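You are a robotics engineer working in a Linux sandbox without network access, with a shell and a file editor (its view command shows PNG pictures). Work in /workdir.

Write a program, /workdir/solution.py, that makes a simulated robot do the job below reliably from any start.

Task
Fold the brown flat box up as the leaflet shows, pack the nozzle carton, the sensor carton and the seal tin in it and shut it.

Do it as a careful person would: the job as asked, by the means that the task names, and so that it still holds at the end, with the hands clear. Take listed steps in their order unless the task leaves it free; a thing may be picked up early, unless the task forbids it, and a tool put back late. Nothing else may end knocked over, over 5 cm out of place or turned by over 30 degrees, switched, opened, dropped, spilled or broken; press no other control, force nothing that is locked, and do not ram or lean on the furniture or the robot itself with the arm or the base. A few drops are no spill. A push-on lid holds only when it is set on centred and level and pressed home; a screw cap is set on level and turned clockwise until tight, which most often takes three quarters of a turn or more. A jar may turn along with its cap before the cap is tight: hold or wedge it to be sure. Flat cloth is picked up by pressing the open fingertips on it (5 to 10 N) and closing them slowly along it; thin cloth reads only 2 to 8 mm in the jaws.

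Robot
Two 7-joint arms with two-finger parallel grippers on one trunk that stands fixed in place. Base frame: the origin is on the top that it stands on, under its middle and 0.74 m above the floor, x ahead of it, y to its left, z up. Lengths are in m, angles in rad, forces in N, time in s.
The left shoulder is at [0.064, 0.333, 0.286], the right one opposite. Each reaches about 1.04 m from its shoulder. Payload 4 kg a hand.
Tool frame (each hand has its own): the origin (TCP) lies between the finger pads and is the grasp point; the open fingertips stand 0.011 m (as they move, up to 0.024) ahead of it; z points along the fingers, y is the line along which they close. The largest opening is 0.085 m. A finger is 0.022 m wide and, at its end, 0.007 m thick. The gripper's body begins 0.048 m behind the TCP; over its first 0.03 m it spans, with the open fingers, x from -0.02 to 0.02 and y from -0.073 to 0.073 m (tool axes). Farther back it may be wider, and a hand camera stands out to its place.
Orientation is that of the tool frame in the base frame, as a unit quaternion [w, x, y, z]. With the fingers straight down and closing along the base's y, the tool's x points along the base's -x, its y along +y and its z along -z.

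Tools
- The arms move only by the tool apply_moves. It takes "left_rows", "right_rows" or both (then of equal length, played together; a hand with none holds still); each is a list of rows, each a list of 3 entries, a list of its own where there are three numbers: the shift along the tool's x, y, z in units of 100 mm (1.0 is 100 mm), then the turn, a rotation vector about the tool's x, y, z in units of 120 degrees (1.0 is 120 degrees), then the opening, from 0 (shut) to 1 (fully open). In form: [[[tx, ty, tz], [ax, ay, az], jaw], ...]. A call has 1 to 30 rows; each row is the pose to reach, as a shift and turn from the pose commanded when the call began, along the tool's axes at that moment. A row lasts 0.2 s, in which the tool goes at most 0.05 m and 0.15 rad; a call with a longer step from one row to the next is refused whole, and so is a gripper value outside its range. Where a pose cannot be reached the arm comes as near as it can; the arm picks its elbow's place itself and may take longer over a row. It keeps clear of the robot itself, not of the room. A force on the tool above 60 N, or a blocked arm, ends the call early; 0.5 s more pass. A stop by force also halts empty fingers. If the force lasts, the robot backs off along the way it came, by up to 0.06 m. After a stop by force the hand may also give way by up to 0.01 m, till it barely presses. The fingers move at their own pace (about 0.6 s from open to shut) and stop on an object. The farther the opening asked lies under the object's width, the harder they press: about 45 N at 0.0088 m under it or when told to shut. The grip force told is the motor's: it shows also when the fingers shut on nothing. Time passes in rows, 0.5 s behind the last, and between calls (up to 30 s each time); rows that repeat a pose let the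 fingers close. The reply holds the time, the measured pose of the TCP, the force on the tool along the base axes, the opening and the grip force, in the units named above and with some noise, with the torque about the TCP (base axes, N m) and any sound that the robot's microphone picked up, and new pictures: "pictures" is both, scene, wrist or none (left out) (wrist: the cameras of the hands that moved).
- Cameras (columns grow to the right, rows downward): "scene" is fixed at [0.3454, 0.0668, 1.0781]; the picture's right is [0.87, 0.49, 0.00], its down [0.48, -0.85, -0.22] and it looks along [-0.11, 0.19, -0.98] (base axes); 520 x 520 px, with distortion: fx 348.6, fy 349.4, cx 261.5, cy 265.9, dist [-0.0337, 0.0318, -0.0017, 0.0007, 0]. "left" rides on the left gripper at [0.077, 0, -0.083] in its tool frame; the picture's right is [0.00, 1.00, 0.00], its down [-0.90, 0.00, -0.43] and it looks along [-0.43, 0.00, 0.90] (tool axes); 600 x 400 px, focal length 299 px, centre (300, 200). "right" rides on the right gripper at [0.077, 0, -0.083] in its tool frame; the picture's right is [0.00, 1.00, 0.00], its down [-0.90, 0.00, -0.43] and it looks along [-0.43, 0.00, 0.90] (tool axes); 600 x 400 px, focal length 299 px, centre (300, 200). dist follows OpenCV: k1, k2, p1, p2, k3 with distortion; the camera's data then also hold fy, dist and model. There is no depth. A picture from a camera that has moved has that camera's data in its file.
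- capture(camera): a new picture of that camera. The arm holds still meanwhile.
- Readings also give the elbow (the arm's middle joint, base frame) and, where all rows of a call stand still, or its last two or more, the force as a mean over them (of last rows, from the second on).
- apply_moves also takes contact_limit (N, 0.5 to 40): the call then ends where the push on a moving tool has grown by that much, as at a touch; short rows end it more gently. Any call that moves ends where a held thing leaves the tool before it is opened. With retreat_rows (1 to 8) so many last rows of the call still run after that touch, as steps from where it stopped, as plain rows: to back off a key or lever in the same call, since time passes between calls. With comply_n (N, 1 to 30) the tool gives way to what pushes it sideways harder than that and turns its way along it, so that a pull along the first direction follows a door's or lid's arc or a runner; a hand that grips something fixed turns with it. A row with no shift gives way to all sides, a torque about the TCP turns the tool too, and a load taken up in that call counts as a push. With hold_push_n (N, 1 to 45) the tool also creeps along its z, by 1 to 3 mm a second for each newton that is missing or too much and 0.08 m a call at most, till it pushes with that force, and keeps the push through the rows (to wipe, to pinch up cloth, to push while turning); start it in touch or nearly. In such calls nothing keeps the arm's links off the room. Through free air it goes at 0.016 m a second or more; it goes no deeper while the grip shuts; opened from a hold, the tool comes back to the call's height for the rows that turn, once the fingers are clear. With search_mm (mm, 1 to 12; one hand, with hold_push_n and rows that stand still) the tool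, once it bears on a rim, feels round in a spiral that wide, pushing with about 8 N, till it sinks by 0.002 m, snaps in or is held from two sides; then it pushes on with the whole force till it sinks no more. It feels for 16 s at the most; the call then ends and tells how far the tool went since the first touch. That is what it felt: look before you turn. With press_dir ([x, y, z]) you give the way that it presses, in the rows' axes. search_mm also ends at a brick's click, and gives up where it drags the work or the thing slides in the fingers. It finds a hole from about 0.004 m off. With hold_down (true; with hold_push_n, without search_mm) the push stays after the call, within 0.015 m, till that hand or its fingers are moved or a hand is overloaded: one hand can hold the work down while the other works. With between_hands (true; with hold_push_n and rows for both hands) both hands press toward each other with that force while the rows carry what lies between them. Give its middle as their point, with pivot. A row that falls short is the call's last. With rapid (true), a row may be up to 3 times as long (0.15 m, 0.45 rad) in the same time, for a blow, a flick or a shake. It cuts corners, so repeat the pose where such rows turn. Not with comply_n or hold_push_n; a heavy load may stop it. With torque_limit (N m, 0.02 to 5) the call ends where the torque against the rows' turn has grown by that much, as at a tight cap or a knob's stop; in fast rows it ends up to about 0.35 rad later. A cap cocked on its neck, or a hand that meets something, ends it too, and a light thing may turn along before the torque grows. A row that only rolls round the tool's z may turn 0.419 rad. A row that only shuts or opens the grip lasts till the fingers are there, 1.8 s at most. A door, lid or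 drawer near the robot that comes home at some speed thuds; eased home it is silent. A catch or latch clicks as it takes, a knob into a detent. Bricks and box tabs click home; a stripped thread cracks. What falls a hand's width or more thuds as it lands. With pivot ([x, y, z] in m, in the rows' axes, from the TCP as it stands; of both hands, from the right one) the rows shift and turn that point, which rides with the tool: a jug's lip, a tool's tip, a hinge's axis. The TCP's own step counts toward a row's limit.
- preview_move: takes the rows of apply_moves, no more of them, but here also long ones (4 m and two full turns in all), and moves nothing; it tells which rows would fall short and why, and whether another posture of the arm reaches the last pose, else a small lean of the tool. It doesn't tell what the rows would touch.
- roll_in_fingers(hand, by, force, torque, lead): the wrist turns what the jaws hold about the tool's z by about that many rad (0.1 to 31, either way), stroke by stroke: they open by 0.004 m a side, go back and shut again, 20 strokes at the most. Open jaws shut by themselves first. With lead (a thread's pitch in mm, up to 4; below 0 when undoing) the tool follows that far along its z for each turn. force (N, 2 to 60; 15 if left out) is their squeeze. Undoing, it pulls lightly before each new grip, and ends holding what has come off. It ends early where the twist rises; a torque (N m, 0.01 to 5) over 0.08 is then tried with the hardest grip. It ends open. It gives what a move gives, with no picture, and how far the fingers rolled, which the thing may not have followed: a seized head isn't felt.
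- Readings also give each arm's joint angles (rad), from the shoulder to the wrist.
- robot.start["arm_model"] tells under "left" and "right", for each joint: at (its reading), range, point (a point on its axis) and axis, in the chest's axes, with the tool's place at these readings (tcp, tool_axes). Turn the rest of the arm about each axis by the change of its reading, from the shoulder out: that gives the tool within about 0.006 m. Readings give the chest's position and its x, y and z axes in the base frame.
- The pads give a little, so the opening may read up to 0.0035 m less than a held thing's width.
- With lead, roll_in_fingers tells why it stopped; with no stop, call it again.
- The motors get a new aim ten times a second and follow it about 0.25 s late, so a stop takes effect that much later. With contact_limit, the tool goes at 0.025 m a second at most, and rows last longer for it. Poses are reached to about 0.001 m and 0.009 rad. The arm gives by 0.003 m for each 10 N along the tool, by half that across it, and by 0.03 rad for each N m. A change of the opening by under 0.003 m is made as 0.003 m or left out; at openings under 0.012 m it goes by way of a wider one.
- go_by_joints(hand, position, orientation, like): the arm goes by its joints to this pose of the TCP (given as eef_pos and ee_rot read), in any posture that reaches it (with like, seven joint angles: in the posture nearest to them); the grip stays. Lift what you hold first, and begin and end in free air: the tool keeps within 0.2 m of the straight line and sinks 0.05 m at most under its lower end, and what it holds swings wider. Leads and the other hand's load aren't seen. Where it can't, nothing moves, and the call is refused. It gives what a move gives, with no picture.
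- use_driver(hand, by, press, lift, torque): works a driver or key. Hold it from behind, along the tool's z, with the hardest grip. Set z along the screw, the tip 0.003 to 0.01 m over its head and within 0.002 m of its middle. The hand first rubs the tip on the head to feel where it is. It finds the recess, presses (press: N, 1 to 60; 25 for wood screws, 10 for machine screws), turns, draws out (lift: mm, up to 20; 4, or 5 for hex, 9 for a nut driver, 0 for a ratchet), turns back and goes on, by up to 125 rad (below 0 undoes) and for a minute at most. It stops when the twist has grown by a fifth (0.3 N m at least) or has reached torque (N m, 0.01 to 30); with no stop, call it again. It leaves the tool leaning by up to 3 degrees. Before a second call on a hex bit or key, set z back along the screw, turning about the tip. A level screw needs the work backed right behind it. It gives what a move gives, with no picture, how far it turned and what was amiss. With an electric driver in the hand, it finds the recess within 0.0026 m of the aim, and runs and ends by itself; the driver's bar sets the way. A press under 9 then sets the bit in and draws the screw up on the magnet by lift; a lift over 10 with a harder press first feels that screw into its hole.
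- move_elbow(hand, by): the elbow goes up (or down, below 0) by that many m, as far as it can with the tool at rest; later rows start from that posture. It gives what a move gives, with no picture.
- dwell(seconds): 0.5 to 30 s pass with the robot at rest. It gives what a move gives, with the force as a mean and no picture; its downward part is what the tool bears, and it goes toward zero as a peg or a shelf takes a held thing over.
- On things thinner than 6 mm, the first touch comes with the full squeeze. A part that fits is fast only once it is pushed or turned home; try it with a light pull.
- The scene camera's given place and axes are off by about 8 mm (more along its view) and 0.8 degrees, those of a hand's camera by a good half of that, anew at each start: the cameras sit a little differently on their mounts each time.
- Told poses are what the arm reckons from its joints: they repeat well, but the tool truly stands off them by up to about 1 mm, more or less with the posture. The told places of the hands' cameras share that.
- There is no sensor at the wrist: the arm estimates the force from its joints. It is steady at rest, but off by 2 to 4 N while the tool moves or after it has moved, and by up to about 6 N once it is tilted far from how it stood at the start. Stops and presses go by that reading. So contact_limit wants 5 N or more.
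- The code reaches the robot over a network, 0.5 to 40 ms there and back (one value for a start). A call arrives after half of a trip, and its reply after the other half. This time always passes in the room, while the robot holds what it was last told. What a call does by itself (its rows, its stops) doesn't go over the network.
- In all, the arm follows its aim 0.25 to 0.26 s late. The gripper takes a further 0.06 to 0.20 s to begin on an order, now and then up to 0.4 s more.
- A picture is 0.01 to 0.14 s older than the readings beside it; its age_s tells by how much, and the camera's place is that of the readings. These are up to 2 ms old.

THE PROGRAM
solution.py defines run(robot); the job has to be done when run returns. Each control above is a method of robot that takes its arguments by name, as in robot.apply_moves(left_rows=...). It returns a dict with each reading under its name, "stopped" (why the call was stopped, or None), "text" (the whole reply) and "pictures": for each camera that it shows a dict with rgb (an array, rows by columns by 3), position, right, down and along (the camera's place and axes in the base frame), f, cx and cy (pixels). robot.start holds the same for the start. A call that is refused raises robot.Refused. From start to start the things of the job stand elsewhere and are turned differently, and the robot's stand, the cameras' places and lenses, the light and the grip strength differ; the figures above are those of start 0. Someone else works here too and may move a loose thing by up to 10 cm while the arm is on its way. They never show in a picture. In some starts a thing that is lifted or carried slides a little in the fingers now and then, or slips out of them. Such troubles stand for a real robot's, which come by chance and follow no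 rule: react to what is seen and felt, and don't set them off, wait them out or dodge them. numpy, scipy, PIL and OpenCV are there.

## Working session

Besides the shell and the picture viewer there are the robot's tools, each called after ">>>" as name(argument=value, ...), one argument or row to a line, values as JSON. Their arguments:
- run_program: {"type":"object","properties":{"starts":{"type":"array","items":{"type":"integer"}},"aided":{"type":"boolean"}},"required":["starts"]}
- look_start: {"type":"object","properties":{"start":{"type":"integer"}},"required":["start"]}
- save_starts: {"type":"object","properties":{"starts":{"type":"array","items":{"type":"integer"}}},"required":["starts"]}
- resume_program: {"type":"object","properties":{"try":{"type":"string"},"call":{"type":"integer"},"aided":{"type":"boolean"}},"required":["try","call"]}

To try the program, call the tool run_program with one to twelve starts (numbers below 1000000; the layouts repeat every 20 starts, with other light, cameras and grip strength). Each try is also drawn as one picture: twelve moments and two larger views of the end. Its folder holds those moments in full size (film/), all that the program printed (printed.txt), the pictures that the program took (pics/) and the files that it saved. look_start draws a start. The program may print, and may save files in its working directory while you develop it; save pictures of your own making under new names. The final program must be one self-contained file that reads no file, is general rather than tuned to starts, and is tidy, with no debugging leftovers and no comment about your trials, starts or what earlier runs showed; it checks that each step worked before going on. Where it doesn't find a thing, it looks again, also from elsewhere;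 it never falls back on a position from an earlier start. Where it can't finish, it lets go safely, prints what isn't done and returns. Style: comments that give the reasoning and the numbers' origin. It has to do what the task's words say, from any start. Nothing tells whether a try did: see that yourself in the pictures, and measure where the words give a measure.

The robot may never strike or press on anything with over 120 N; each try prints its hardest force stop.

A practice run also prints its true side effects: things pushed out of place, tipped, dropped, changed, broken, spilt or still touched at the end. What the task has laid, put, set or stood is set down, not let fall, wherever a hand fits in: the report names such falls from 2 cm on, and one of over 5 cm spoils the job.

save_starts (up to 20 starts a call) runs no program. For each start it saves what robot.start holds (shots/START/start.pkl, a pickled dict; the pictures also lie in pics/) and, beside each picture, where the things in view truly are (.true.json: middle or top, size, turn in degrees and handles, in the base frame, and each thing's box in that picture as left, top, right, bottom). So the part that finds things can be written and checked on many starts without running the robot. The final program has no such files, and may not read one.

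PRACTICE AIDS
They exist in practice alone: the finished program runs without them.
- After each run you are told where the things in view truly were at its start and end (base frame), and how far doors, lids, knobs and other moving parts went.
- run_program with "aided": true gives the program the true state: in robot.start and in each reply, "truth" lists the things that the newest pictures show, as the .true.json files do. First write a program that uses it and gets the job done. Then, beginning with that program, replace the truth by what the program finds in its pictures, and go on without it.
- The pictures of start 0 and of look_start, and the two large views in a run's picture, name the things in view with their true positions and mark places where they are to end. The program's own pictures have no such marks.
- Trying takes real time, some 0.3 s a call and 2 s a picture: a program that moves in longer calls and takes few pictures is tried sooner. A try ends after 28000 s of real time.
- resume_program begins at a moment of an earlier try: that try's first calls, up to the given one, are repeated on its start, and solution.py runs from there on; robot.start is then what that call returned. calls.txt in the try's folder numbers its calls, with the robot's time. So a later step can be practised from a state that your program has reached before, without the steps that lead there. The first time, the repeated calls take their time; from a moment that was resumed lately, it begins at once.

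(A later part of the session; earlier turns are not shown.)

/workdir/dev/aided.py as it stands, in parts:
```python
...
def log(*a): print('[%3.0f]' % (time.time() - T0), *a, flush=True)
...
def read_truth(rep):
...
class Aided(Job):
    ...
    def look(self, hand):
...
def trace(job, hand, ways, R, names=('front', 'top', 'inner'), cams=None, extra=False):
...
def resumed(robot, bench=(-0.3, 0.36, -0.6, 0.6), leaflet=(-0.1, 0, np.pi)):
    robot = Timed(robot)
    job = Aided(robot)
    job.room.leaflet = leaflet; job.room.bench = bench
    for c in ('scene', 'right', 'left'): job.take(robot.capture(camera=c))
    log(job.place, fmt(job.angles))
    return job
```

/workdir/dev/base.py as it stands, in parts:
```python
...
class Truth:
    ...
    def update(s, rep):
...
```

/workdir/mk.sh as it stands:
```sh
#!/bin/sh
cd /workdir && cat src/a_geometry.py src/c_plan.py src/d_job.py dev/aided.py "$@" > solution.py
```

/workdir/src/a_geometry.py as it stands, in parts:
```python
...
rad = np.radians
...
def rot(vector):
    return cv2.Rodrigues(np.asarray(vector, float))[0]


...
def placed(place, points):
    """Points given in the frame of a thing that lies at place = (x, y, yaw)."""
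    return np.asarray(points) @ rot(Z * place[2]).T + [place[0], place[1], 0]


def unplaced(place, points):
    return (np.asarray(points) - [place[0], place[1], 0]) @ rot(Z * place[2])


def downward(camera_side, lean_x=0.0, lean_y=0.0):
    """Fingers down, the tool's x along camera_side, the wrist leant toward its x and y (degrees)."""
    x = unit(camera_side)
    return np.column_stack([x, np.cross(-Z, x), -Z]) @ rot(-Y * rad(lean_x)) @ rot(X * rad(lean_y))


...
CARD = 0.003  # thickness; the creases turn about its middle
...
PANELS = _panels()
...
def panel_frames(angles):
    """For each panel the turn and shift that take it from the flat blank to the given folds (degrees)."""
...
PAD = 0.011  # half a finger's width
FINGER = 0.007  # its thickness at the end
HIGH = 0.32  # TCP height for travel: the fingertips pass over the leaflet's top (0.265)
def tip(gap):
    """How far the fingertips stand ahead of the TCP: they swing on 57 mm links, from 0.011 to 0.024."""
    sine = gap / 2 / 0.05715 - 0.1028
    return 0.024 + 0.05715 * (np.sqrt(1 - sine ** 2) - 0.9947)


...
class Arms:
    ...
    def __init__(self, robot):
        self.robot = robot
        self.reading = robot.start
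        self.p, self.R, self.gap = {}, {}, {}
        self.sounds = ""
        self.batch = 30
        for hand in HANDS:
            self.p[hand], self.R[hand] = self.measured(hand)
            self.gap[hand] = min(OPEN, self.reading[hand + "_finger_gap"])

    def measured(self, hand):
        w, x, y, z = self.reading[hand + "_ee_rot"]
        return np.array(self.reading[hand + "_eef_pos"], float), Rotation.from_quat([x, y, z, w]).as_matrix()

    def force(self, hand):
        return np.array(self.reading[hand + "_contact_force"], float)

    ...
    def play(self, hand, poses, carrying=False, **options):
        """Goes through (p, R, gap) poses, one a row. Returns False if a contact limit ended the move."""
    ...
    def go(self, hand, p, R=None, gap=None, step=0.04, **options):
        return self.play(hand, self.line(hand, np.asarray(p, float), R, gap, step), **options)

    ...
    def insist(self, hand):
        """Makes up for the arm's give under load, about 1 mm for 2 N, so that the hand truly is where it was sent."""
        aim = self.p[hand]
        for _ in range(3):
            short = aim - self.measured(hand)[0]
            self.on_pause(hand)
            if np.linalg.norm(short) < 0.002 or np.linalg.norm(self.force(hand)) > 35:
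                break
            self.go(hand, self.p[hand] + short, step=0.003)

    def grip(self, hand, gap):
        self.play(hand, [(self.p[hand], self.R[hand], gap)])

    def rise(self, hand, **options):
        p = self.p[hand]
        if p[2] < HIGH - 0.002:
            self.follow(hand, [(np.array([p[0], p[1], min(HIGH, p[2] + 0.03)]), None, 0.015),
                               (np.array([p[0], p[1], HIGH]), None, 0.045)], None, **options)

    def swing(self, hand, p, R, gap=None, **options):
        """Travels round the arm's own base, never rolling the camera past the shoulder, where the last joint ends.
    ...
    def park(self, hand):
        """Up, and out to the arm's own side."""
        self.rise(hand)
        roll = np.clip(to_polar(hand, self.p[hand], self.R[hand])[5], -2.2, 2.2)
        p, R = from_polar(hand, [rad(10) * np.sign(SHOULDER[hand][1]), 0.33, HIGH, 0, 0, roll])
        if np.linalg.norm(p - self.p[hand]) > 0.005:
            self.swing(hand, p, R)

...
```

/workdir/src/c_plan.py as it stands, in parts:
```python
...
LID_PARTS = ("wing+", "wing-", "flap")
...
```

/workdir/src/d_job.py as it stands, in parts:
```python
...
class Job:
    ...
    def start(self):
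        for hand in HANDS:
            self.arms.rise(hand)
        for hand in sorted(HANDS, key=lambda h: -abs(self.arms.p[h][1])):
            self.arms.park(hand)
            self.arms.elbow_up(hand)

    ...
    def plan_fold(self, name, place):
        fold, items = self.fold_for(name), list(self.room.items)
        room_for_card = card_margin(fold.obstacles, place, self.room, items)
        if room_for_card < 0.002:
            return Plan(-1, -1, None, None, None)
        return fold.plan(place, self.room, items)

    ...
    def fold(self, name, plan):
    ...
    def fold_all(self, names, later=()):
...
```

>>> resume_program(
  try="runs/036_start2",
  call=194,
  aided=true,
)

```text
start 2: the program ran to its end; ended at 473 s after 59 calls; force stops 0; side effects: kit box back is still touched; kit box lid is still touched; picture: runs/039_start2/film.png
truly, at the start (base frame, m): brown flat box middle [0.218, -0.082, 0.002], turned -4.0 degrees; nozzle carton middle [0.22, -0.401, 0.01], turned 21.0 degrees; brown flat box inside top [0.218, -0.08, 0.003], turned -4.0 degrees; seal tin middle [0.001, -0.168, 0.01], turned 114.0 degrees; brown flat box right front ear middle [0.321, -0.198, 0.002], turned to -0.0 degrees (shut 90.0, open 0.0); brown flat box right back ear middle [0.337, 0.015, 0.002], turned to 0.0 degrees (shut 90.0, open 0.0); brown flat box right lid wing middle [0.335, 0.12, 0.002], turned to 0.0 degrees (shut 90.0, open 0.0); brown flat box right side middle [0.329, -0.091, 0.002], turned to 0.0 degrees (shut 90.0, open 0.0); brown flat box inner wall middle [0.206, -0.243, 0.002], turned to 0.0 degrees (shut 90.0, open 0.0); brown flat box wall top middle [0.208, -0.216, 0.002], turned to -0.0 degrees (shut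 90.0, open 0.0); brown flat box front wall middle [0.21, -0.188, 0.002], turned to -0.0 degrees (shut 90.0, open 0.0); brown flat box back wall middle [0.227, 0.024, 0.002], turned to -0.0 degrees (shut 90.0, open 0.0); brown flat box lid middle [0.234, 0.125, 0.002], turned to 0.0 degrees (shut 90.0, open 0.0)
truly, at the end (base frame, m): brown flat box middle [0.251, -0.066, 0.002], turned -1.0 degrees; nozzle carton middle [0.22, -0.401, 0.01], turned 21.0 degrees; brown flat box inside top [0.251, -0.064, 0.003], turned -1.0 degrees; seal tin middle [0.001, -0.168, 0.01], turned 114.0 degrees; brown flat box back wall middle [0.253, 0.04, 0.002], turned to -0.0 degrees (shut 90.0, open 0.0); brown flat box lid middle [0.255, 0.141, 0.002], turned to 0.0 degrees (shut 90.0, open 0.0); brown flat box left back ear middle [0.194, 0.015, 0.026], turned to 85.9 degrees (shut 90.0, open 0.0); brown flat box inner wall middle [0.249, -0.184, 0.049], turned to 3.1 degrees (shut 90.0, open 0.0); brown flat box left lid wing middle [0.155, 0.146, 0.002], turned to 1.0 degrees (shut 90.0, open 0.0); brown flat box right back ear middle [0.312, 0.014, 0.026], turned to 84.5 degrees (shut 90.0, open 0.0); brown flat box wall top middle [0.249, -0.192, 0.023], turned to 84.1 degrees (shut 90.0, open 0.0); brown flat box right front ear middle [0.307, -0.147, 0.026], turned to 86.1 degrees (shut 90.0, open 0.0); brown flat box front wall middle [0.249, -0.171, 0.01], turned to 21.2 degrees (shut 90.0, open 0.0); brown flat box left front ear middle [0.192, -0.146, 0.026], turned to 84.8 degrees (shut 90.0, open 0.0); brown flat box right lid wing middle [0.356, 0.142, 0.002], turned to 0.9 degrees (shut 90.0, open 0.0); brown flat box right side middle [0.337, -0.068, 0.026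], turned to 90.7 degrees (shut 90.0, open 0.0)
truly, parts that move: brown flat box right front ear turns from 90 (shut) to 0 (open) degrees: -0 at the start, -0 to 99.3 on the way, 86.1 at the end; brown flat box right back ear turns from 90 (shut) to 0 (open) degrees: 0 at the start, 0 to 84.9 on the way, 84.5 at the end; brown flat box right lid wing turns from 90 (shut) to 0 (open) degrees: 0 at the start, 0 to 0.9 on the way, 0.9 at the end; brown flat box right side turns from 90 (shut) to 0 (open) degrees: 0 at the start, 0 to 91.7 on the way, 90.7 at the end; brown flat box inner wall turns from 90 (shut) to 0 (open) degrees: 0 at the start, -14.8 to 46.7 on the way, 3.1 at the end; brown flat box wall top turns from 90 (shut) to 0 (open) degrees: -0 at the start, -0 to 144.2 on the way, 84.1 at the end; brown flat box front wall turns from 90 (shut) to 0 (open) degrees: -0 at the start, -0.2 to 90.1 on the way, 21.2 at the end; brown flat box back wall turns from 90 (shut) to 0 (open) degrees: -0 at the start, -1 to -0 on the way, -0 at the end
  #23 [-0.     -0.1034  0.0943] give [-0.1 -1.9 -0.4] [-1.2 -2.7 -0.5] 0.0605 front=65 top=59 inner=21 front ear+=88 side+=90 
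[ 31]   #25 [ 0.0002 -0.0949  0.0922] give [ 0.2 -2.3 -0.6] [-0.7 -2.6  0.1] 0.0605 front=69 top=61 inner=21 front ear+=88 side+=90 
[ 34]   #27 [-0.0005 -0.0858  0.0897] give [-0.6 -1.9 -0.2] [-1.  -2.9  1.2] 0.0605 front=72 top=64 inner=22 front ear+=89 side+=90 
[ 37]   #29 [-0.0001 -0.0768  0.0852] give [-0.1 -1.2 -0.7] [-0.2 -1.9  0.1] 0.0605 front=54 top=56 inner=20 front ear+=88 side+=90 
[ 39]   #31 [-0.0001 -0.0735  0.076 ] give [-0.1 -1.9 -1.6] [-0.4 -0.5  0.5] 0.0605 front=51 top=54 inner=20 front ear+=88 side+=90 
[ 41]   #33 [-0.     -0.0701  0.0676] give [-0.1 -2.4  0.2] [ 0.7 -0.9  5.4] 0.0547 front=48 top=86 inner=27 front ear+=87 side+=90 
[ 43]   #35 [ 0.     -0.0725  0.0643] give [-0.1 -5.2  6.5] [ 0.4 -6.3 22.7] 0.0515 front=45 top=99 inner=18 front ear+=88 side+=91 
[ 47]   #37 [ 0.0001 -0.0786  0.0604] give [ -0.1 -10.5   9.6] [  4.1 -16.8  35.4] 0.0455 front=38 top=115 inner=3 front ear+=88 side+=91 
[ 49]   #39 [-0.0002 -0.0845  0.0571] give [ -0.4 -15.1  10.7] [  6.  -24.8  37.6] 0.0375 front=33 top=133 inner=-15 front ear+=88 side+=91 
[ 53]   #41 [-0.0006 -0.0848  0.053 ] give [ -0.8 -13.7   9.6] [  2.4 -20.7  33.4] 0.0315 front=23 top=136 inner=-13 front ear+=88 side+=92 
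[ 57]   #43 [-0.001  -0.0772  0.0435] give [-1.1 -3.7 -0.3] [-0.8 -4.9  4.9] 0.0221 front=8 top=142 inner=12 front ear+=99 side+=92 
[ 59]   #45 [-0.0008 -0.0777  0.0432] give [-0.8 -2.2 -0.7] [-1.6 -2.2  4. ] 0.0184 front=4 top=143 inner=13 front ear+=95 side+=91 
[ 64]    !! #46 stopped in row 1 (right hand): the held thing left the tool; the commanded pose is now the measured one
[ 67]   #48 [-0.0002 -0.0787  0.0441] give [-0.2 -1.2  0.1] [ 0.3 -2.4  3.5] 0.0156 front=0 top=140 inner=13 front ear+=90 side+=91 
[ 71]   #50 [-0.0002 -0.0784  0.0473] give [-0.2 -0.2  3.3] [-0.9 -0.4 11.8] 0.012 front=0 top=144 inner=4 front ear+=88 side+=91 
[ 74]   #52 [-0.0002 -0.0784  0.0474] give [-0.2 -0.2  3.4] [-0.8 -0.2 11.9] 0.012 front=0 top=144 inner=4 front ear+=88 side+=91 
[ 77]   #54 [-0.0004 -0.0792  0.0502] give [-0.4 -1.   6.2] [-0.3 -0.8  2.1] 0.0352 front=1 top=124 inner=7 front ear+=86 side+=91 
[ 81]   #56 [-0.0002 -0.0773  0.1233] give [-0.2  0.9 -0.7] [-1.4 -0.3 -2.2] 0.0352 front=21 top=84 inner=3 front ear+=86 side+=91 
[ 83]    peek #59 end back_ear+=84 back_ear-=86 front=21 front_ear+=86 front_ear-=85 inner=3 side+=91 top=84
```

```bash
cd /workdir && sed -n 153,157p runs/036_start2/calls.txt; cat > dev/t15.py <<'E'
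def run(robot):
    job = resumed(robot); arms = job.arms
    job.fold('inner', job.plan_fold('inner', job.place))
E
./mk.sh dev/t15.py
```

```text
153 403.1 s apply_moves
154 406.0 s apply_moves
155 406.0 s capture
156 410.0 s apply_moves
157 413.6 s apply_moves
```

>>> resume_program(
  try="runs/036_start2",
  call=155,
  aided=true,
)

```text
start 2: the program ran to its end; ended at 456 s after 65 calls; force stops 0; side effects: none; picture: runs/040_start2/film.png
truly, at the start (base frame, m): brown flat box middle [0.218, -0.082, 0.002], turned -4.0 degrees; nozzle carton middle [0.22, -0.401, 0.01], turned 21.0 degrees; brown flat box inside top [0.218, -0.08, 0.003], turned -4.0 degrees; seal tin middle [0.001, -0.168, 0.01], turned 114.0 degrees; brown flat box right front ear middle [0.321, -0.198, 0.002], turned to -0.0 degrees (shut 90.0, open 0.0); brown flat box right back ear middle [0.337, 0.015, 0.002], turned to 0.0 degrees (shut 90.0, open 0.0); brown flat box right lid wing middle [0.335, 0.12, 0.002], turned to 0.0 degrees (shut 90.0, open 0.0); brown flat box right side middle [0.329, -0.091, 0.002], turned to 0.0 degrees (shut 90.0, open 0.0); brown flat box inner wall middle [0.206, -0.243, 0.002], turned to 0.0 degrees (shut 90.0, open 0.0); brown flat box wall top middle [0.208, -0.216, 0.002], turned to -0.0 degrees (shut 90.0, open 0.0); brown flat box front wall middle [0.21, -0.188, 0.002], turned to -0.0 degrees (shut 90.0, open 0.0); brown flat box back wall middle [0.227, 0.024, 0.002], turned to -0.0 degrees (shut 90.0, open 0.0); brown flat box lid middle [0.234, 0.125, 0.002], turned to 0.0 degrees (shut 90.0, open 0.0)
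truly, at the end (base frame, m): brown flat box middle [0.253, -0.079, 0.002], turned -1.0 degrees; nozzle carton middle [0.22, -0.401, 0.01], turned 21.0 degrees; brown flat box inside top [0.253, -0.078, 0.003], turned -1.0 degrees; sensor carton middle [0.19, 0.428, 0.01], turned -68.0 degrees; seal tin middle [0.001, -0.168, 0.01], turned 114.0 degrees; brown flat box right back ear middle [0.313, 0.0, 0.026], turned to 84.9 degrees (shut 90.0, open 0.0); brown flat box wall top middle [0.251, -0.158, 0.051], turned to 78.8 degrees (shut 90.0, open 0.0); brown flat box right side middle [0.339, -0.081, 0.026], turned to 90.2 degrees (shut 90.0, open 0.0); brown flat box left back ear middle [0.195, 0.002, 0.026], turned to 86.3 degrees (shut 90.0, open 0.0); brown flat box left side middle [0.166, -0.078, 0.026], turned to 90.2 degrees (shut 90.0, open 0.0); brown flat box back wall middle [0.255, 0.027, 0.002], turned to -0.0 degrees (shut 90.0, open 0.0); brown flat box inner wall middle [0.251, -0.154, 0.028], turned to 100.2 degrees (shut 90.0, open 0.0); brown flat box right front ear middle [0.308, -0.159, 0.026], turned to 89.6 degrees (shut 90.0, open 0.0); brown flat box front wall middle [0.251, -0.161, 0.026], turned to 89.5 degrees (shut 90.0, open 0.0); brown flat box lid middle [0.257, 0.128, 0.002], turned to -0.0 degrees (shut 90.0, open 0.0); brown flat box right lid wing middle [0.358, 0.129, 0.002], turned to 0.3 degrees (shut 90.0, open 0.0)
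truly, parts that move: brown flat box right front ear turns from 90 (shut) to 0 (open) degrees: -0 at the start, -41.3 to 165.5 on the way, 89.6 at the end; brown flat box right back ear turns from 90 (shut) to 0 (open) degrees: 0 at the start, -41.3 to 165.8 on the way, 84.9 at the end; brown flat box right lid wing turns from 90 (shut) to 0 (open) degrees: 0 at the start, 0 to 0.3 on the way, 0.3 at the end; brown flat box right side turns from 90 (shut) to 0 (open) degrees: 0 at the start, 0 to 91.8 on the way, 90.2 at the end; brown flat box inner wall turns from 90 (shut) to 0 (open) degrees: 0 at the start, -0.1 to 108.3 on the way, 100.2 at the end; brown flat box wall top turns from 90 (shut) to 0 (open) degrees: -0 at the start, -0.3 to 97.7 on the way, 78.8 at the end; brown flat box front wall turns from 90 (shut) to 0 (open) degrees: -0 at the start, -0.1 to 90.6 on the way, 89.5 at the end; brown flat box back wall turns from 90 (shut) to 0 (open) degrees: -0 at the start, -0.7 to 0.2 on the way, -0 at the end
ront=91 top=24 inner=13 front ear+=90 front ear-=91 side+=86 side-=86 
[415]   #33 [ 0.0433 -0.0781  0.0903] give [ 0.  -1.3  0.8] [ 0.1 -2.3  4.2] 0.0616 front=91 top=43 inner=13 front ear+=92 front ear-=92 side+=86 side-=86 
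[417]   #35 [ 0.043  -0.0716  0.0797] give [-0.3 -0.3  1.4] [-0.8 -1.4  5.5] 0.0621 front=91 top=58 inner=13 front ear+=93 front ear-=93 side+=86 side-=86 
[420]   #37 [ 0.0443 -0.0679  0.0695] give [ 0.8 -0.4  1.5] [ 0.5 -0.5  5.2] 0.0559 front=90 top=78 inner=12 front ear+=94 front ear-=94 side+=88 side-=88 
[423]   #39 [ 0.0441 -0.0672  0.061 ] give [0.5 0.  1.8] [1.4 0.8 5.5] 0.0508 front=89 top=96 inner=12 front ear+=92 front ear-=92 side+=90 side-=90 
[426]   #41 [ 0.0442 -0.0668  0.0546] give [0.4 1.2 2.2] [0.5 2.4 8.3] 0.0432 front=89 top=98 inner=29 front ear+=91 front ear-=91 side+=90 side-=90 
[429]   #43 [ 0.0442 -0.0685  0.0487] give [0.2 0.9 0.7] [1.  1.3 2.7] 0.0345 front=88 top=97 inner=41 front ear+=90 front ear-=90 side+=90 side-=90 
[432]   #45 [ 0.0442 -0.0703  0.0464] give [0.1 0.7 1.4] [-0.7  2.7  3.8] 0.0281 front=89 top=98 inner=49 front ear+=90 front ear-=90 side+=90 side-=90 
[435]   #47 [ 0.0446 -0.0727  0.0454] give [0.5 0.8 0.1] [-0.5  3.2  2.9] 0.0223 front=89 top=97 inner=59 front ear+=90 front ear-=90 side+=90 side-=90 
[438]   #49 [ 0.0445 -0.0741  0.0453] give [ 0.3  1.4 -0.2] [-1.3  6.2  0.5] 0.0205 front=89 top=96 inner=63 front ear+=90 front ear-=90 side+=90 side-=90 
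[441]   #51 [ 0.0445 -0.0752  0.0457] give [0.3 2.3 0.2] [-1.7  6.8  0.1] 0.0196 front=89 top=93 inner=68 front ear+=90 front ear-=90 side+=90 side-=90 
[444]   #53 [ 0.0445 -0.0793  0.0474] give [ 0.3 -1.1  1.9] [-0.7  1.1  5.6] 0.0115 front=90 top=70 inner=106 front ear+=90 front ear-=90 side+=90 side-=90 
[448]   #55 [ 0.0445 -0.0803  0.0476] give [ 0.2 -2.1  2.1] [-0.7 -1.6  7.6] 0.0092 front=90 top=72 inner=108 front ear+=90 front ear-=90 side+=90 side-=90 
[452]   #57 [ 0.0444 -0.0804  0.0476] give [ 0.1 -2.2  2.1] [-0.7 -0.1 -1.2] 0.0352 front=90 top=77 inner=102 front ear+=90 front ear-=90 side+=90 side-=90 
[455]   #59 [ 0.0438 -0.0794  0.1254] give [-0.4 -1.1 -0.1] [-1.3 -0.5 -1.9] 0.0352 front=90 top=78 inner=101 front ear+=90 front ear-=90 side+=90 side-=90 
[466]    !! #62 stopped in row 3 (left hand): the held thing left the tool; the commanded pose is now the measured one
[470]    look #65 t=456 [ 0.2526 -0.0794 -0.0183] back_ear+=85 back_ear-=86 front=90 front_ear+=90 front_ear-=90 inner=100 side+=90 side-=90 top=79
```

```bash
cd /workdir && cut -c1-190 runs/040_start2/printed.txt | head -16
```

```text
[356] [ 0.2523 -0.0776 -0.0166] back_ear+=85 back_ear-=86 front=24 front_ear+=86 front_ear-=84 side+=86 side-=86
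[359] fold inner right score 0.0158 margin 0.0200 lean [-0.17  0.   -0.98] [ 0.  0. -1.] hold [-0.024  0.07   0.011] at [ 0.043 -0.211  0.054]
[368]    hold force [-4.1  2.8 23.1] -1.4 give 0.0098
[376]   #9 [ 0.0426 -0.2218  0.1359] give [-0.7  0.3  0.3] [-1.  -0.9  0.6] 0.0605 front=? top=1 inner=1 front ear+=86 front ear-=84 side+=86 side-=86 
[379]   #11 [ 0.0429 -0.2219  0.038 ] give [-0.4  0.2  0.1] [-0.4  0.1  0.5] 0.0605 front=24 top=1 inner=1 front ear+=86 front ear-=84 side+=86 side-=86 
[383]   #13 [ 0.0426 -0.2126  0.0546] give [-0.8 -1.3  0.3] [-1.2 -5.1 -0.7] 0.0605 front=34 top=2 inner=1 front ear+=86 front ear-=84 side+=86 side-=86 
[386]   #15 [ 0.0436 -0.2019  0.0695] give [ 0.3 -0.1  0.2] [ 1.1 -3.9 -0.4] 0.0605 front=41 top=3 inner=3 front ear+=86 front ear-=84 side+=86 side-=86 
[388]   #17 [ 0.0434 -0.1896  0.0829] give [0.1 0.3 0.4] [-1.3 -2.9 -1.7] 0.0605 front=48 top=5 inner=4 front ear+=86 front ear-=84 side+=86 side-=86 
[392]   #19 [ 0.0435 -0.1761  0.0937] give [ 0.2 -0.2  0.2] [ 0.5 -4.5 -1.4] 0.0605 front=56 top=6 inner=6 front ear+=86 front ear-=85 side+=86 side-=86 
[396]   #21 [ 0.0428 -0.1606  0.1016] give [-0.5 -0.3 -0.3] [ 0.5 -3.5 -0.6] 0.0605 front=64 top=7 inner=6 front ear+=86 front ear-=86 side+=86 side-=86 
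[399]   #23 [ 0.0428 -0.144   0.1073] give [-0.5 -0.6 -0.3] [ 0.3 -2.9 -1.9] 0.0605 front=74 top=7 inner=6 front ear+=88 front ear-=88 side+=86 side-=86 
[402]   #25 [ 0.0429 -0.1276  0.11  ] give [-0.4 -0.8 -0.2] [ 0.  -4.3 -0.5] 0.0605 front=84 top=6 inner=6 front ear+=89 front ear-=89 side+=86 side-=86 
[406]   #27 [ 0.0433 -0.1132  0.1099] give [-0.  -1.4 -0.4] [ 0.  -4.5 -0.7] 0.0605 front=90 top=8 inner=7 front ear+=90 front ear-=90 side+=86 side-=86 
[408]   #29 [ 0.0432 -0.1022  0.1071] give [-0.1 -0.9  0.2] [ 1.  -4.6  0.8] 0.0605 front=90 top=14 inner=12 front ear+=90 front ear-=90 side+=86 side-=86 
[412]   #31 [ 0.0432 -0.0894  0.1013] give [-0.1 -1.5  0.5] [ 0.2 -4.8  3. ] 0.0612 front=91 top=24 inner=13 front ear+=90 front ear-=91 side+=86 side-=86 
[415]   #33 [ 0.0433 -0.0781  0.0903] give [ 0.  -1.3  0.8] [ 0.1 -2.3  4.2] 0.0616 front=91 top=43 inner=13 front ear+=92 front ear-=92 side+=86 side-=86 
```

```bash
cd /workdir && grep -il -E "heard|sound|click|thud" runs/*/printed.txt runs/*/calls.txt | head; grep -h -i -E "heard|sound|click|thud" runs/*/printed.txt | head -5 | cut -c1-300; ls runs/040_start2; python - <<'E'
import pickle
d=pickle.load(open('shots/2/start.pkl','rb'))
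print(d.keys()); print(d['text'])
E
tail -2 runs/040_start2/calls.txt; ls runs/040_start2/pics | tail -4
```

```text
runs/017_start14/printed.txt
   !! 16.5 heard: thud, thud
calls.txt
film
film.png
pics
printed.txt
solution.py
dict_keys(['stopped', 'text', 'time', 'left_eef_pos', 'left_ee_rot', 'left_contact_force', 'left_torque', 'left_finger_gap', 'left_finger_force', 'left_joint angles', 'left_elbow', 'right_eef_pos', 'right_ee_rot', 'right_contact_force', 'right_torque', 'right_finger_gap', 'right_finger_force', 'right_joint angles', 'right_elbow', 'chest position', 'chest axes', 'pictures', 'arm_model'])
time: 0.0
left_eef_pos: [0.5957, 0.0217, 0.2462]
left_ee_rot: [0.0, 0.001, 1.0, 0.0]
left_contact_force: [0.0, 0.0, 0.0]
left_torque: [0.0, 0.0, 0.0]
left_finger_gap: 0.0851
left_finger_force: 0.1
left_joint angles: [0.424, 0.826, -0.262, 0.822, 0.192, 1.513, 2.527]
left_elbow: [0.343, 0.2082, 0.5719]
right_eef_pos: [0.4661, -0.379, 0.27]
right_ee_rot: [0.0, 0.0, 1.0, 0.0]
right_contact_force: [0.0, 0.0, 0.0]
right_torque: [0.0, 0.0, 0.0]
right_finger_gap: 0.0851
right_finger_force: 0.0
right_joint angles: [0.588, 0.374, 0.991, 1.679, -0.326, 1.265, -2.67]
right_elbow: [0.1961, -0.2491, 0.6759]
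chest position: [-0.0, 0.0001, 0.2857]
chest axes: [[1.0, -0.0002, 0.0], [0.0002, 1.0, 0.0], [0.0, 0.0, 1.0]]
219 455.7 s apply_moves
220 455.7 s capture
252_right.json
252_right.png
259_left.json
259_left.png
```

```bash
cd /workdir
python - <<'E'
s=open('src/a_geometry.py').read()
s=s.replace('''            self.go(hand, self.p[hand] + short, step=0.003)
''','''            self.go(hand, self.p[hand] + short, step=0.003)
        self.reading = self.robot.dwell(seconds=self.setting)
''').replace("self.batch = 30\n","self.batch = 30\n        self.setting = 4\n")
open('src/a_geometry.py','w').write(s)
E
cat > dev/t16.py <<'E'
def run(robot):
    job = resumed(robot); arms = job.arms
    # seat the tabs
    hand = 'right'; arms.park('left')
    R = rot(Z * job.place[2]) @ downward(X)
    p = placed(job.place, [0, -0.077, 0.054 + tip(0)])
    arms.rise(hand); arms.swing(hand, np.array([p[0], p[1], HIGH]), R, 0.0); arms.go(hand, p + Z * 0.01)
    trace(job, hand, [(p - Z * d, 0.0, 0.003) for d in (0, 0.004, 0.007, 0.010, 0.013, 0.016, -0.01)], R, names=('front', 'top', 'inner', 'side+'))
    arms.setting = 6
    job.look(hand)
    job.fold_all(LID_PARTS)
E
./mk.sh dev/t16.py
```

```text
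(no output)
```

>>> resume_program(
  try="runs/040_start2",
  call=220,
  aided=true,
)

```text
start 2: the program ran to its end; ended at 616 s after 68 calls; force stops 0; side effects: none; picture: runs/041_start2/film.png
truly, at the start (base frame, m): brown flat box middle [0.218, -0.082, 0.002], turned -4.0 degrees; nozzle carton middle [0.22, -0.401, 0.01], turned 21.0 degrees; brown flat box inside top [0.218, -0.08, 0.003], turned -4.0 degrees; seal tin middle [0.001, -0.168, 0.01], turned 114.0 degrees; brown flat box right front ear middle [0.321, -0.198, 0.002], turned to -0.0 degrees (shut 90.0, open 0.0); brown flat box right back ear middle [0.337, 0.015, 0.002], turned to 0.0 degrees (shut 90.0, open 0.0); brown flat box right lid wing middle [0.335, 0.12, 0.002], turned to 0.0 degrees (shut 90.0, open 0.0); brown flat box right side middle [0.329, -0.091, 0.002], turned to 0.0 degrees (shut 90.0, open 0.0); brown flat box inner wall middle [0.206, -0.243, 0.002], turned to 0.0 degrees (shut 90.0, open 0.0); brown flat box wall top middle [0.208, -0.216, 0.002], turned to -0.0 degrees (shut 90.0, open 0.0); brown flat box front wall middle [0.21, -0.188, 0.002], turned to -0.0 degrees (shut 90.0, open 0.0); brown flat box back wall middle [0.227, 0.024, 0.002], turned to -0.0 degrees (shut 90.0, open 0.0); brown flat box lid middle [0.234, 0.125, 0.002], turned to 0.0 degrees (shut 90.0, open 0.0)
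truly, at the end (base frame, m): brown flat box middle [0.256, -0.082, 0.002], turned -1.0 degrees; nozzle carton middle [0.22, -0.401, 0.01], turned 21.0 degrees; brown flat box inside top [0.256, -0.08, 0.003], turned -1.0 degrees; sensor carton middle [0.19, 0.428, 0.01], turned -68.0 degrees; seal tin middle [0.001, -0.168, 0.01], turned 114.0 degrees; brown flat box right back ear middle [0.316, -0.002, 0.026], turned to 84.8 degrees (shut 90.0, open 0.0); brown flat box right side middle [0.342, -0.083, 0.026], turned to 90.1 degrees (shut 90.0, open 0.0); brown flat box wall top middle [0.254, -0.16, 0.05], turned to 93.8 degrees (shut 90.0, open 0.0); brown flat box left back ear middle [0.198, -0.001, 0.026], turned to 86.2 degrees (shut 90.0, open 0.0); brown flat box left side middle [0.169, -0.08, 0.026], turned to 90.1 degrees (shut 90.0, open 0.0); brown flat box back wall middle [0.257, 0.025, 0.002], turned to -0.2 degrees (shut 90.0, open 0.0); brown flat box inner wall middle [0.254, -0.156, 0.026], turned to 85.3 degrees (shut 90.0, open 0.0); brown flat box right front ear middle [0.311, -0.161, 0.026], turned to 89.6 degrees (shut 90.0, open 0.0); brown flat box front wall middle [0.254, -0.164, 0.026], turned to 89.4 degrees (shut 90.0, open 0.0); brown flat box right lid wing middle [0.339, 0.127, 0.02], turned to 96.7 degrees (shut 90.0, open 0.0); brown flat box lid middle [0.259, 0.125, 0.002], turned to 0.1 degrees (shut 90.0, open 0.0)
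truly, parts that move: brown flat box right front ear turns from 90 (shut) to 0 (open) degrees: -0 at the start, -0 to 94.1 on the way, 89.6 at the end; brown flat box right back ear turns from 90 (shut) to 0 (open) degrees: 0 at the start, 0 to 85 on the way, 84.8 at the end; brown flat box right lid wing turns from 90 (shut) to 0 (open) degrees: 0 at the start, 0 to 163.9 on the way, 96.7 at the end; brown flat box right side turns from 90 (shut) to 0 (open) degrees: 0 at the start, 0 to 90.2 on the way, 90.1 at the end; brown flat box inner wall turns from 90 (shut) to 0 (open) degrees: 0 at the start, 0 to 108.3 on the way, 85.3 at the end; brown flat box wall top turns from 90 (shut) to 0 (open) degrees: -0 at the start, -0 to 97.7 on the way, 93.8 at the end; brown flat box front wall turns from 90 (shut) to 0 (open) degrees: -0 at the start, -0 to 90.6 on the way, 89.4 at the end; brown flat box back wall turns from 90 (shut) to 0 (open) degrees: -0 at the start, -0.2 to 0.1 on the way, -0.2 at the end
754] give [-0.1  1.2  7.4] [-3.9 -0.3 23.7] 0.0 front=90 top=90 inner=89 side+=90 
[ 95]   #16 [-0.0002 -0.0757  0.075 ] give [-0.1  1.3 10. ] [-4.4 -1.3 30.8] 0.0 front=90 top=94 inner=85 side+=90 
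[ 97]   #18 [-0.0002 -0.0757  0.0749] give [-0.1  1.3 12.9] [-5.2 -2.3 40.3] 0.0 front=90 top=94 inner=85 side+=90 
[101]   #20 [ 0.0003 -0.077   0.0875] give [ 0.3 -0.  -0.5] [-0.6 -0.8 -0.7] 0.0 front=89 top=94 inner=85 side+=90 
[107]    look #23 t=475 [ 0.2526 -0.0793 -0.0204] back_ear+=85 back_ear-=86 front=89 front_ear+=90 front_ear-=90 inner=85 side+=90 side-=90 top=94 
[114] fold wing+ left score 0.0164 margin 0.0200 lean [ 0.  0. -1.] [ 0.21 -0.   -0.98] hold [-0.027  0.178  0.013] at [0.142 0.195 0.023]
[131]    hold force [-0.2 -3.7 23. ] 0.3 give 0.0096
[148]    give 0.0073 [13.6 -0.1 -0.8]
[161]    pause #29 [0.0645 0.194  0.0382] give [ 0.0003 -0.001   0.0029] [-0.1 -1.1  1.7] 0.0 
[163]    pause #30 [0.0634 0.1942 0.0354] give [-0.0005 -0.0017  0.0031] [-1.  -1.6  1.1] 0.0 
[194]    !! #35 stopped in row 4 (right hand): the held thing left the tool; the commanded pose is now the measured one
[204]    look #38 t=526 [ 0.2524 -0.0786 -0.0177] back_ear+=85 back_ear-=86 front=89 front_ear+=90 front_ear-=90 inner=85 side+=90 side-=90 top=94 wing+=97 
[204] fold wing- right score 0.0146 margin 0.0200 lean [ 0.  0. -1.] [-0.29 -0.29 -0.91] hold [0.02  0.2   0.014] at [-0.142  0.195  0.023]
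[215]    hold force [-1.9  0.3 28.5] 0.1 give 0.0096
[237]    give 0.0086 [-12.6  -1.1   6.7]
[249]    pause #45 [-0.0656  0.1953  0.0371] give [0.0002 0.0003 0.0018] [-2.2  0.3  5.9] 0.0 
[274]    !! #50 stopped in row 3 (left hand): the held thing left the tool; the commanded pose is now the measured one
[281]    look #53 t=574 [ 0.2549 -0.0787 -0.0146] back_ear+=85 back_ear-=86 front=89 front_ear+=90 front_ear-=90 inner=85 side+=90 side-=90 top=94 wing+=97 wing-=93 
[281] fold flap left score 0.0106 margin 0.0200 lean [-0.17  0.   -0.98] [ 0.    0.41 -0.91] hold [0.012 0.137 0.014] at [0.029 0.343 0.023]
[295]    hold force [-2.3 -2.2 20.1] 1.1 give 0.0117
[312]    give 0.0068 [ 0.8 19.4  4.9]
[328]    pause #60 [0.0289 0.2646 0.0369] give [-0.0003 -0.0012  0.0009] [0.6 0.  2.6] 0.0 
[358]    !! #65 stopped in row 4 (right hand): the held thing left the tool; the commanded pose is now the measured one
[364]    look #68 t=616 [ 0.2556 -0.0817 -0.0174] back_ear+=85 back_ear-=86 front=89 front_ear+=90 front_ear-=90 inner=85 side+=90 side-=90 top=94 wing+=97 wing-=93
```

```bash
cd /workdir; cut -c1-190 runs/041_start2/printed.txt | head -16; tail -1 runs/041_start2/calls.txt
```

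```text
[ 76] [ 0.2526 -0.0793 -0.0204] back_ear+=85 back_ear-=86 front=90 front_ear+=90 front_ear-=90 inner=100 side+=90 side-=90 top=79
[ 85]   #8 [-0.0002 -0.0771  0.0773] give [-0.2 -0.1 -0.7] [0.1 0.1 1.1] 0.0 front=90 top=79 inner=100 side+=90 
[ 87]    !! #9 heard: click, click
[ 87]   #10 [-0.     -0.0769  0.0767] give [-0.   0.1  2.7] [-1.4 -0.3  9.9] 0.0 front=90 top=81 inner=98 side+=90 click, click
[ 90]   #12 [ 0.     -0.0758  0.0759] give [0.1 1.2 4.9] [-3.1  0.8 15.6] 0.0 front=90 top=84 inner=95 side+=90 
[ 92]   #14 [-0.0002 -0.0758  0.0754] give [-0.1  1.2  7.4] [-3.9 -0.3 23.7] 0.0 front=90 top=90 inner=89 side+=90 
[ 95]   #16 [-0.0002 -0.0757  0.075 ] give [-0.1  1.3 10. ] [-4.4 -1.3 30.8] 0.0 front=90 top=94 inner=85 side+=90 
[ 97]   #18 [-0.0002 -0.0757  0.0749] give [-0.1  1.3 12.9] [-5.2 -2.3 40.3] 0.0 front=90 top=94 inner=85 side+=90 
[101]   #20 [ 0.0003 -0.077   0.0875] give [ 0.3 -0.  -0.5] [-0.6 -0.8 -0.7] 0.0 front=89 top=94 inner=85 side+=90 
[107]    look #23 t=475 [ 0.2526 -0.0793 -0.0204] back_ear+=85 back_ear-=86 front=89 front_ear+=90 front_ear-=90 inner=85 side+=90 side-=90 top=94 
[114] fold wing+ left score 0.0164 margin 0.0200 lean [ 0.  0. -1.] [ 0.21 -0.   -0.98] hold [-0.027  0.178  0.013] at [0.142 0.195 0.023]
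[131]    hold force [-0.2 -3.7 23. ] 0.3 give 0.0096
[148]    give 0.0073 [13.6 -0.1 -0.8]
[161]    pause #29 [0.0645 0.194  0.0382] give [ 0.0003 -0.001   0.0029] [-0.1 -1.1  1.7] 0.0 
[163]    pause #30 [0.0634 0.1942 0.0354] give [-0.0005 -0.0017  0.0031] [-1.  -1.6  1.1] 0.0 
[194]    !! #35 stopped in row 4 (right hand): the held thing left the tool; the commanded pose is now the measured one
288 616.0 s capture
```

View /workdir/runs/041_start2/film.png

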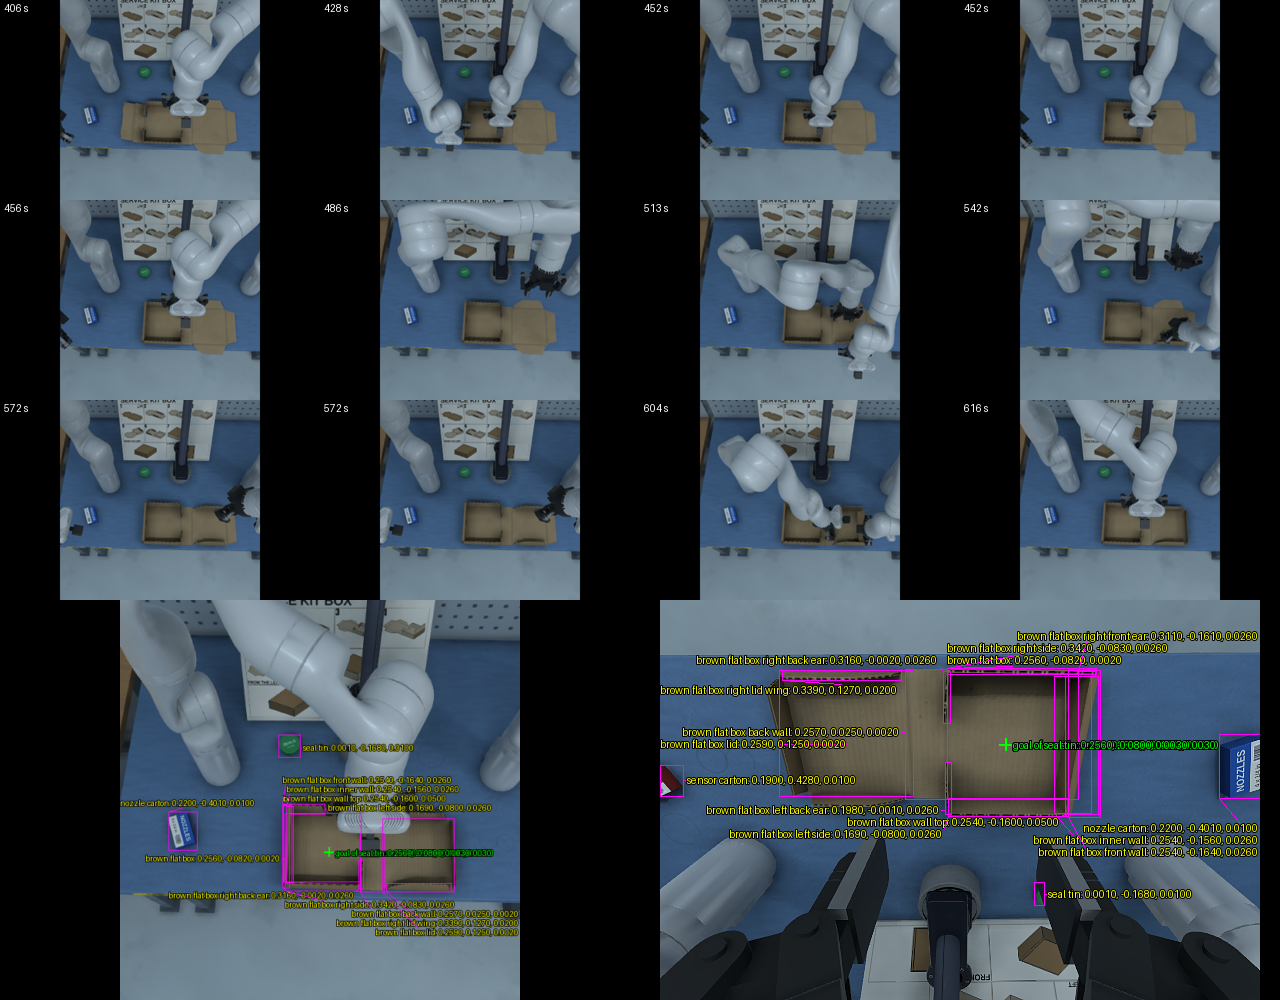

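```bash
cd /workdir && cat > dev/lidlib.py <<'E'
def W(job, p, R): return placed(job.place, p), rot(Z * job.place[2]) @ R
def seen_all(job, cams=('left', 'right', 'scene')):
    seen = {}
    for c in cams: seen.update(read_truth(job.robot.capture(camera=c))[1])
    return seen
def rep(job, hand, tag='', cams=('left', 'right', 'scene')):
    a = job.arms; s = seen_all(job, cams); m = a.measured(hand)[0]
    log('  #%d' % job.robot.n, tag, unplaced(job.place, m), 'give', ((m - a.p[hand]) * 1000).round(1), a.force(hand), ' '.join('%s=%s' % (n, round(s[n]) if n in s else '?') for n in ('back', 'lid', 'flap', 'wing+', 'wing-', 'back ear+')), a.sounds); a.sounds = ''
def wall_hold(job, hand, out=24):
    arms = job.arms
    R = rot(X * rad(out)) @ downward(X)
    p = np.array([0, -0.079, 0.052]) - tip(0) * R[:, 2] - R[:, 1] * FINGER * np.sign(-R[2, 1])
    p, R = W(job, p, R)
    arms.rise(hand); arms.swing(hand, np.array([p[0], p[1], HIGH]), R, 0.0)
    arms.go(hand, p + Z * 0.006); arms.go(hand, p - Z * 0.006, step=0.004)
    log('hold', arms.force(hand))
def pinch_lift(job, hand):
    arms = job.arms
    R0 = downward(X * 0 + Y); p0 = np.array([0.0815, 0.215, 0.015 + tip(0)])
    p, R = W(job, p0, R0)
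    R0 = downward(-Y); p, R = W(job, p0, R0)
    arms.rise(hand); arms.swing(hand, np.array([p[0], p[1], HIGH]), R, 0.03)
    arms.go(hand, p + Z * 0.05); arms.go(hand, p, step=0.015); arms.grip(hand, 0.0)
    c = PANELS['back'].crease
    pose = lambda a: (*W(job, c + rot(X * rad(a)) @ (p0 - c), rot(X * rad(a)) @ R0), 0.0)
    arms.play(hand, [pose(a) for a in range(3, 43, 3)], carrying=True); rep(job, hand, 'lifted')
    arms.play(hand, [pose(a) for a in range(39, 20, -3)], carrying=True)
    arms.grip(hand, 0.03); arms.go(hand, arms.p[hand] - arms.R[hand][:, 2] * 0.05, step=0.015); rep(job, hand, 'let go')
    arms.rise(hand)
def on_lid(back, lid, radius):
    R, t = panel_frames({'back': back, 'lid': lid})['lid']
    return R @ (PANELS['lid'].crease + Y * radius - Z * CARD / 2) + t
def sweep_pose(job, back, lid, radius=0.135, down=0):
    R = downward(X)
    q = on_lid(back, lid, 0.1545) - Z * 0.016 if back + lid < 90 else on_lid(back, lid, radius)
    return (*W(job, q + Y * FINGER + Z * (tip(0) - down), R), 0.0)
E
cat > dev/t17.py <<'E'
def run(robot):
    job = resumed(robot); arms = job.arms
    arms.park('left'); wall_hold(job, 'right')
    pinch_lift(job, 'left')
    hand = 'left'
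    p, R, _ = sweep_pose(job, 7, 2)
    arms.swing(hand, np.array([p[0], p[1] + 0.005, HIGH]), R, 0.0); arms.go(hand, p + Y * 0.005)
    for b, l in [(15, 3), (25, 4), (35, 5), (45, 6), (55, 6), (65, 6), (75, 6), (83, 6), (90, 10), (90, 20), (90, 30), (90, 40)]:
        arms.go(hand, *sweep_pose(job, b, l), step=0.008)
        if b in (25, 55, 75) or l in (10, 30, 40): rep(job, hand, (b, l))
    arms.go('right', arms.p['right'] - arms.R['right'][:, 2] * 0.03 - Y * 0.02, step=0.01)
    arms.go('right', arms.p['right'] - Y * 0.05 + Z * 0.02)
    rep(job, hand, 'holder off')
    for l in (50, 60, 68, 73, 78, 83, 87, 90):
        arms.go(hand, *sweep_pose(job, 90, l), step=0.006); rep(job, hand, (90, l))
    arms.go(hand, *sweep_pose(job, 90, 90, down=0.004), step=0.003); rep(job, hand, 'pressed')
    job.robot.dwell(seconds=8)
    arms.go(hand, arms.p[hand] + Z * 0.08, step=0.005); rep(job, hand, 'free')
    job.robot.dwell(seconds=5); rep(job, hand, 'later')
E
./mk.sh dev/lidlib.py dev/t17.py
```

```text
(no output)
```

>>> resume_program(
  try="runs/041_start2",
  call=288,
  aided=true,
)

```text
start 2: the program crashed; ended at 620 s after 5 calls; force stops 0; side effects: none; picture: runs/042_start2/film.png
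truly, at the start (base frame, m): brown flat box middle [0.218, -0.082, 0.002], turned -4.0 degrees; nozzle carton middle [0.22, -0.401, 0.01], turned 21.0 degrees; brown flat box inside top [0.218, -0.08, 0.003], turned -4.0 degrees; seal tin middle [0.001, -0.168, 0.01], turned 114.0 degrees; brown flat box right front ear middle [0.321, -0.198, 0.002], turned to -0.0 degrees (shut 90.0, open 0.0); brown flat box right back ear middle [0.337, 0.015, 0.002], turned to 0.0 degrees (shut 90.0, open 0.0); brown flat box right lid wing middle [0.335, 0.12, 0.002], turned to 0.0 degrees (shut 90.0, open 0.0); brown flat box right side middle [0.329, -0.091, 0.002], turned to 0.0 degrees (shut 90.0, open 0.0); brown flat box inner wall middle [0.206, -0.243, 0.002], turned to 0.0 degrees (shut 90.0, open 0.0); brown flat box wall top middle [0.208, -0.216, 0.002], turned to -0.0 degrees (shut 90.0, open 0.0); brown flat box front wall middle [0.21, -0.188, 0.002], turned to -0.0 degrees (shut 90.0, open 0.0); brown flat box back wall middle [0.227, 0.024, 0.002], turned to -0.0 degrees (shut 90.0, open 0.0); brown flat box lid middle [0.234, 0.125, 0.002], turned to 0.0 degrees (shut 90.0, open 0.0)
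truly, at the end (base frame, m): brown flat box middle [0.256, -0.082, 0.002], turned -1.0 degrees; nozzle carton middle [0.22, -0.401, 0.01], turned 21.0 degrees; brown flat box inside top [0.256, -0.08, 0.003], turned -1.0 degrees; sensor carton middle [0.19, 0.428, 0.01], turned -68.0 degrees; seal tin middle [0.001, -0.168, 0.01], turned 114.0 degrees; brown flat box wall top middle [0.254, -0.16, 0.05], turned to 93.8 degrees (shut 90.0, open 0.0); brown flat box front wall middle [0.254, -0.164, 0.026], turned to 89.4 degrees (shut 90.0, open 0.0); brown flat box inner wall middle [0.254, -0.156, 0.026], turned to 85.3 degrees (shut 90.0, open 0.0); brown flat box right front ear middle [0.311, -0.161, 0.026], turned to 89.6 degrees (shut 90.0, open 0.0); brown flat box right side middle [0.342, -0.083, 0.026], turned to 90.1 degrees (shut 90.0, open 0.0); brown flat box left side middle [0.169, -0.08, 0.026], turned to 90.1 degrees (shut 90.0, open 0.0); brown flat box left back ear middle [0.198, -0.001, 0.026], turned to 86.2 degrees (shut 90.0, open 0.0); brown flat box right back ear middle [0.316, -0.002, 0.026], turned to 84.8 degrees (shut 90.0, open 0.0); brown flat box back wall middle [0.257, 0.025, 0.002], turned to -0.2 degrees (shut 90.0, open 0.0); brown flat box lid middle [0.259, 0.125, 0.002], turned to 0.1 degrees (shut 90.0, open 0.0); brown flat box right lid wing middle [0.339, 0.127, 0.02], turned to 96.7 degrees (shut 90.0, open 0.0)
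truly, parts that move: brown flat box right front ear turns from 90 (shut) to 0 (open) degrees: -0 at the start, -0 to 89.6 on the way, 89.6 at the end; brown flat box right back ear turns from 90 (shut) to 0 (open) degrees: 0 at the start, 0 to 84.9 on the way, 84.8 at the end; brown flat box right lid wing turns from 90 (shut) to 0 (open) degrees: 0 at the start, 0 to 163.9 on the way, 96.7 at the end; brown flat box right side turns from 90 (shut) to 0 (open) degrees: 0 at the start, 0 to 90.2 on the way, 90.1 at the end; brown flat box inner wall turns from 90 (shut) to 0 (open) degrees: 0 at the start, 0 to 100.2 on the way, 85.3 at the end; brown flat box wall top turns from 90 (shut) to 0 (open) degrees: -0 at the start, -0 to 94 on the way, 93.8 at the end; brown flat box front wall turns from 90 (shut) to 0 (open) degrees: -0 at the start, -0 to 90.5 on the way, 89.4 at the end; brown flat box back wall turns from 90 (shut) to 0 (open) degrees: -0 at the start, -0.2 to -0 on the way, -0.2 at the end
[198] [ 0.2556 -0.0817 -0.0174] back_ear+=85 back_ear-=86 front=89 front_ear+=90 inner=85 side+=90 side-=90 top=94 wing+=97
[202]    !! #5 right hand out of reach, approached as far as the arm can: row 5 (row 5: joint 4 at its end (1 is at the shoulder); short by 0.016 m and 0.0 rad)
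Traceback (most recent call last):
  File "solution.py", line 1046, in run
    arms.park('left'); wall_hold(job, 'right')
                       ~~~~~~~~~^^^^^^^^^^^^^^
  File "solution.py", line 1022, in wall_hold
    arms.go(hand, p + Z * 0.006); arms.go(hand, p - Z * 0.006, step=0.004)
    ~~~~~~~^^^^^^^^^^^^^^^^^^^^^
  File "solution.py", line 268, in go
    return self.play(hand, self.line(hand, np.asarray(p, float), R, gap, step), **options)
           ~~~~~~~~~^^^^^^^^^^^^^^^^^^^^^^^^^^^^^^^^^^^^^^^^^^^^^^^^^^^^^^^^^^^^^^^^^^^^^^
  File "solution.py", line 256, in play
    raise Snag(stopped or f"the {hand} hand did not reach its pose")
<run_path>.Snag: the right hand did not reach its pose
```

```bash
cd /workdir; cut -c1-190 runs/042_start2/printed.txt | head -12
```

```text
[198] [ 0.2556 -0.0817 -0.0174] back_ear+=85 back_ear-=86 front=89 front_ear+=90 inner=85 side+=90 side-=90 top=94 wing+=97
[202]    !! #5 right hand out of reach, approached as far as the arm can: row 5 (row 5: joint 4 at its end (1 is at the shoulder); short by 0.016 m and 0.0 rad)
Traceback (most recent call last):
  File "solution.py", line 1046, in run
    arms.park('left'); wall_hold(job, 'right')
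                       ~~~~~~~~~^^^^^^^^^^^^^^
  File "solution.py", line 1022, in wall_hold
    arms.go(hand, p + Z * 0.006); arms.go(hand, p - Z * 0.006, step=0.004)
```

```bash
cd /workdir && python - <<'E'
s=open('dev/lidlib.py').read()
s=s.replace("R = rot(X * rad(out)) @ downward(X)","R = rot(X * rad(out)) @ downward(X, 14)").replace("out=24","out=18")
s=s.replace("p = np.array([0, -0.079, 0.052]) - tip(0) * R[:, 2] - R[:, 1] * FINGER * np.sign(-R[2, 1])","p = np.array([0.02, -0.079, 0.052]) - tip(0) * R[:, 2] - R[:, 1] * FINGER * np.sign(-R[2, 1]) - R[:, 0] * PAD * np.sign(-R[2, 0])")
open('dev/lidlib.py','w').write(s)
E
./mk.sh dev/lidlib.py dev/t17.py
```

```text
(no output)
```

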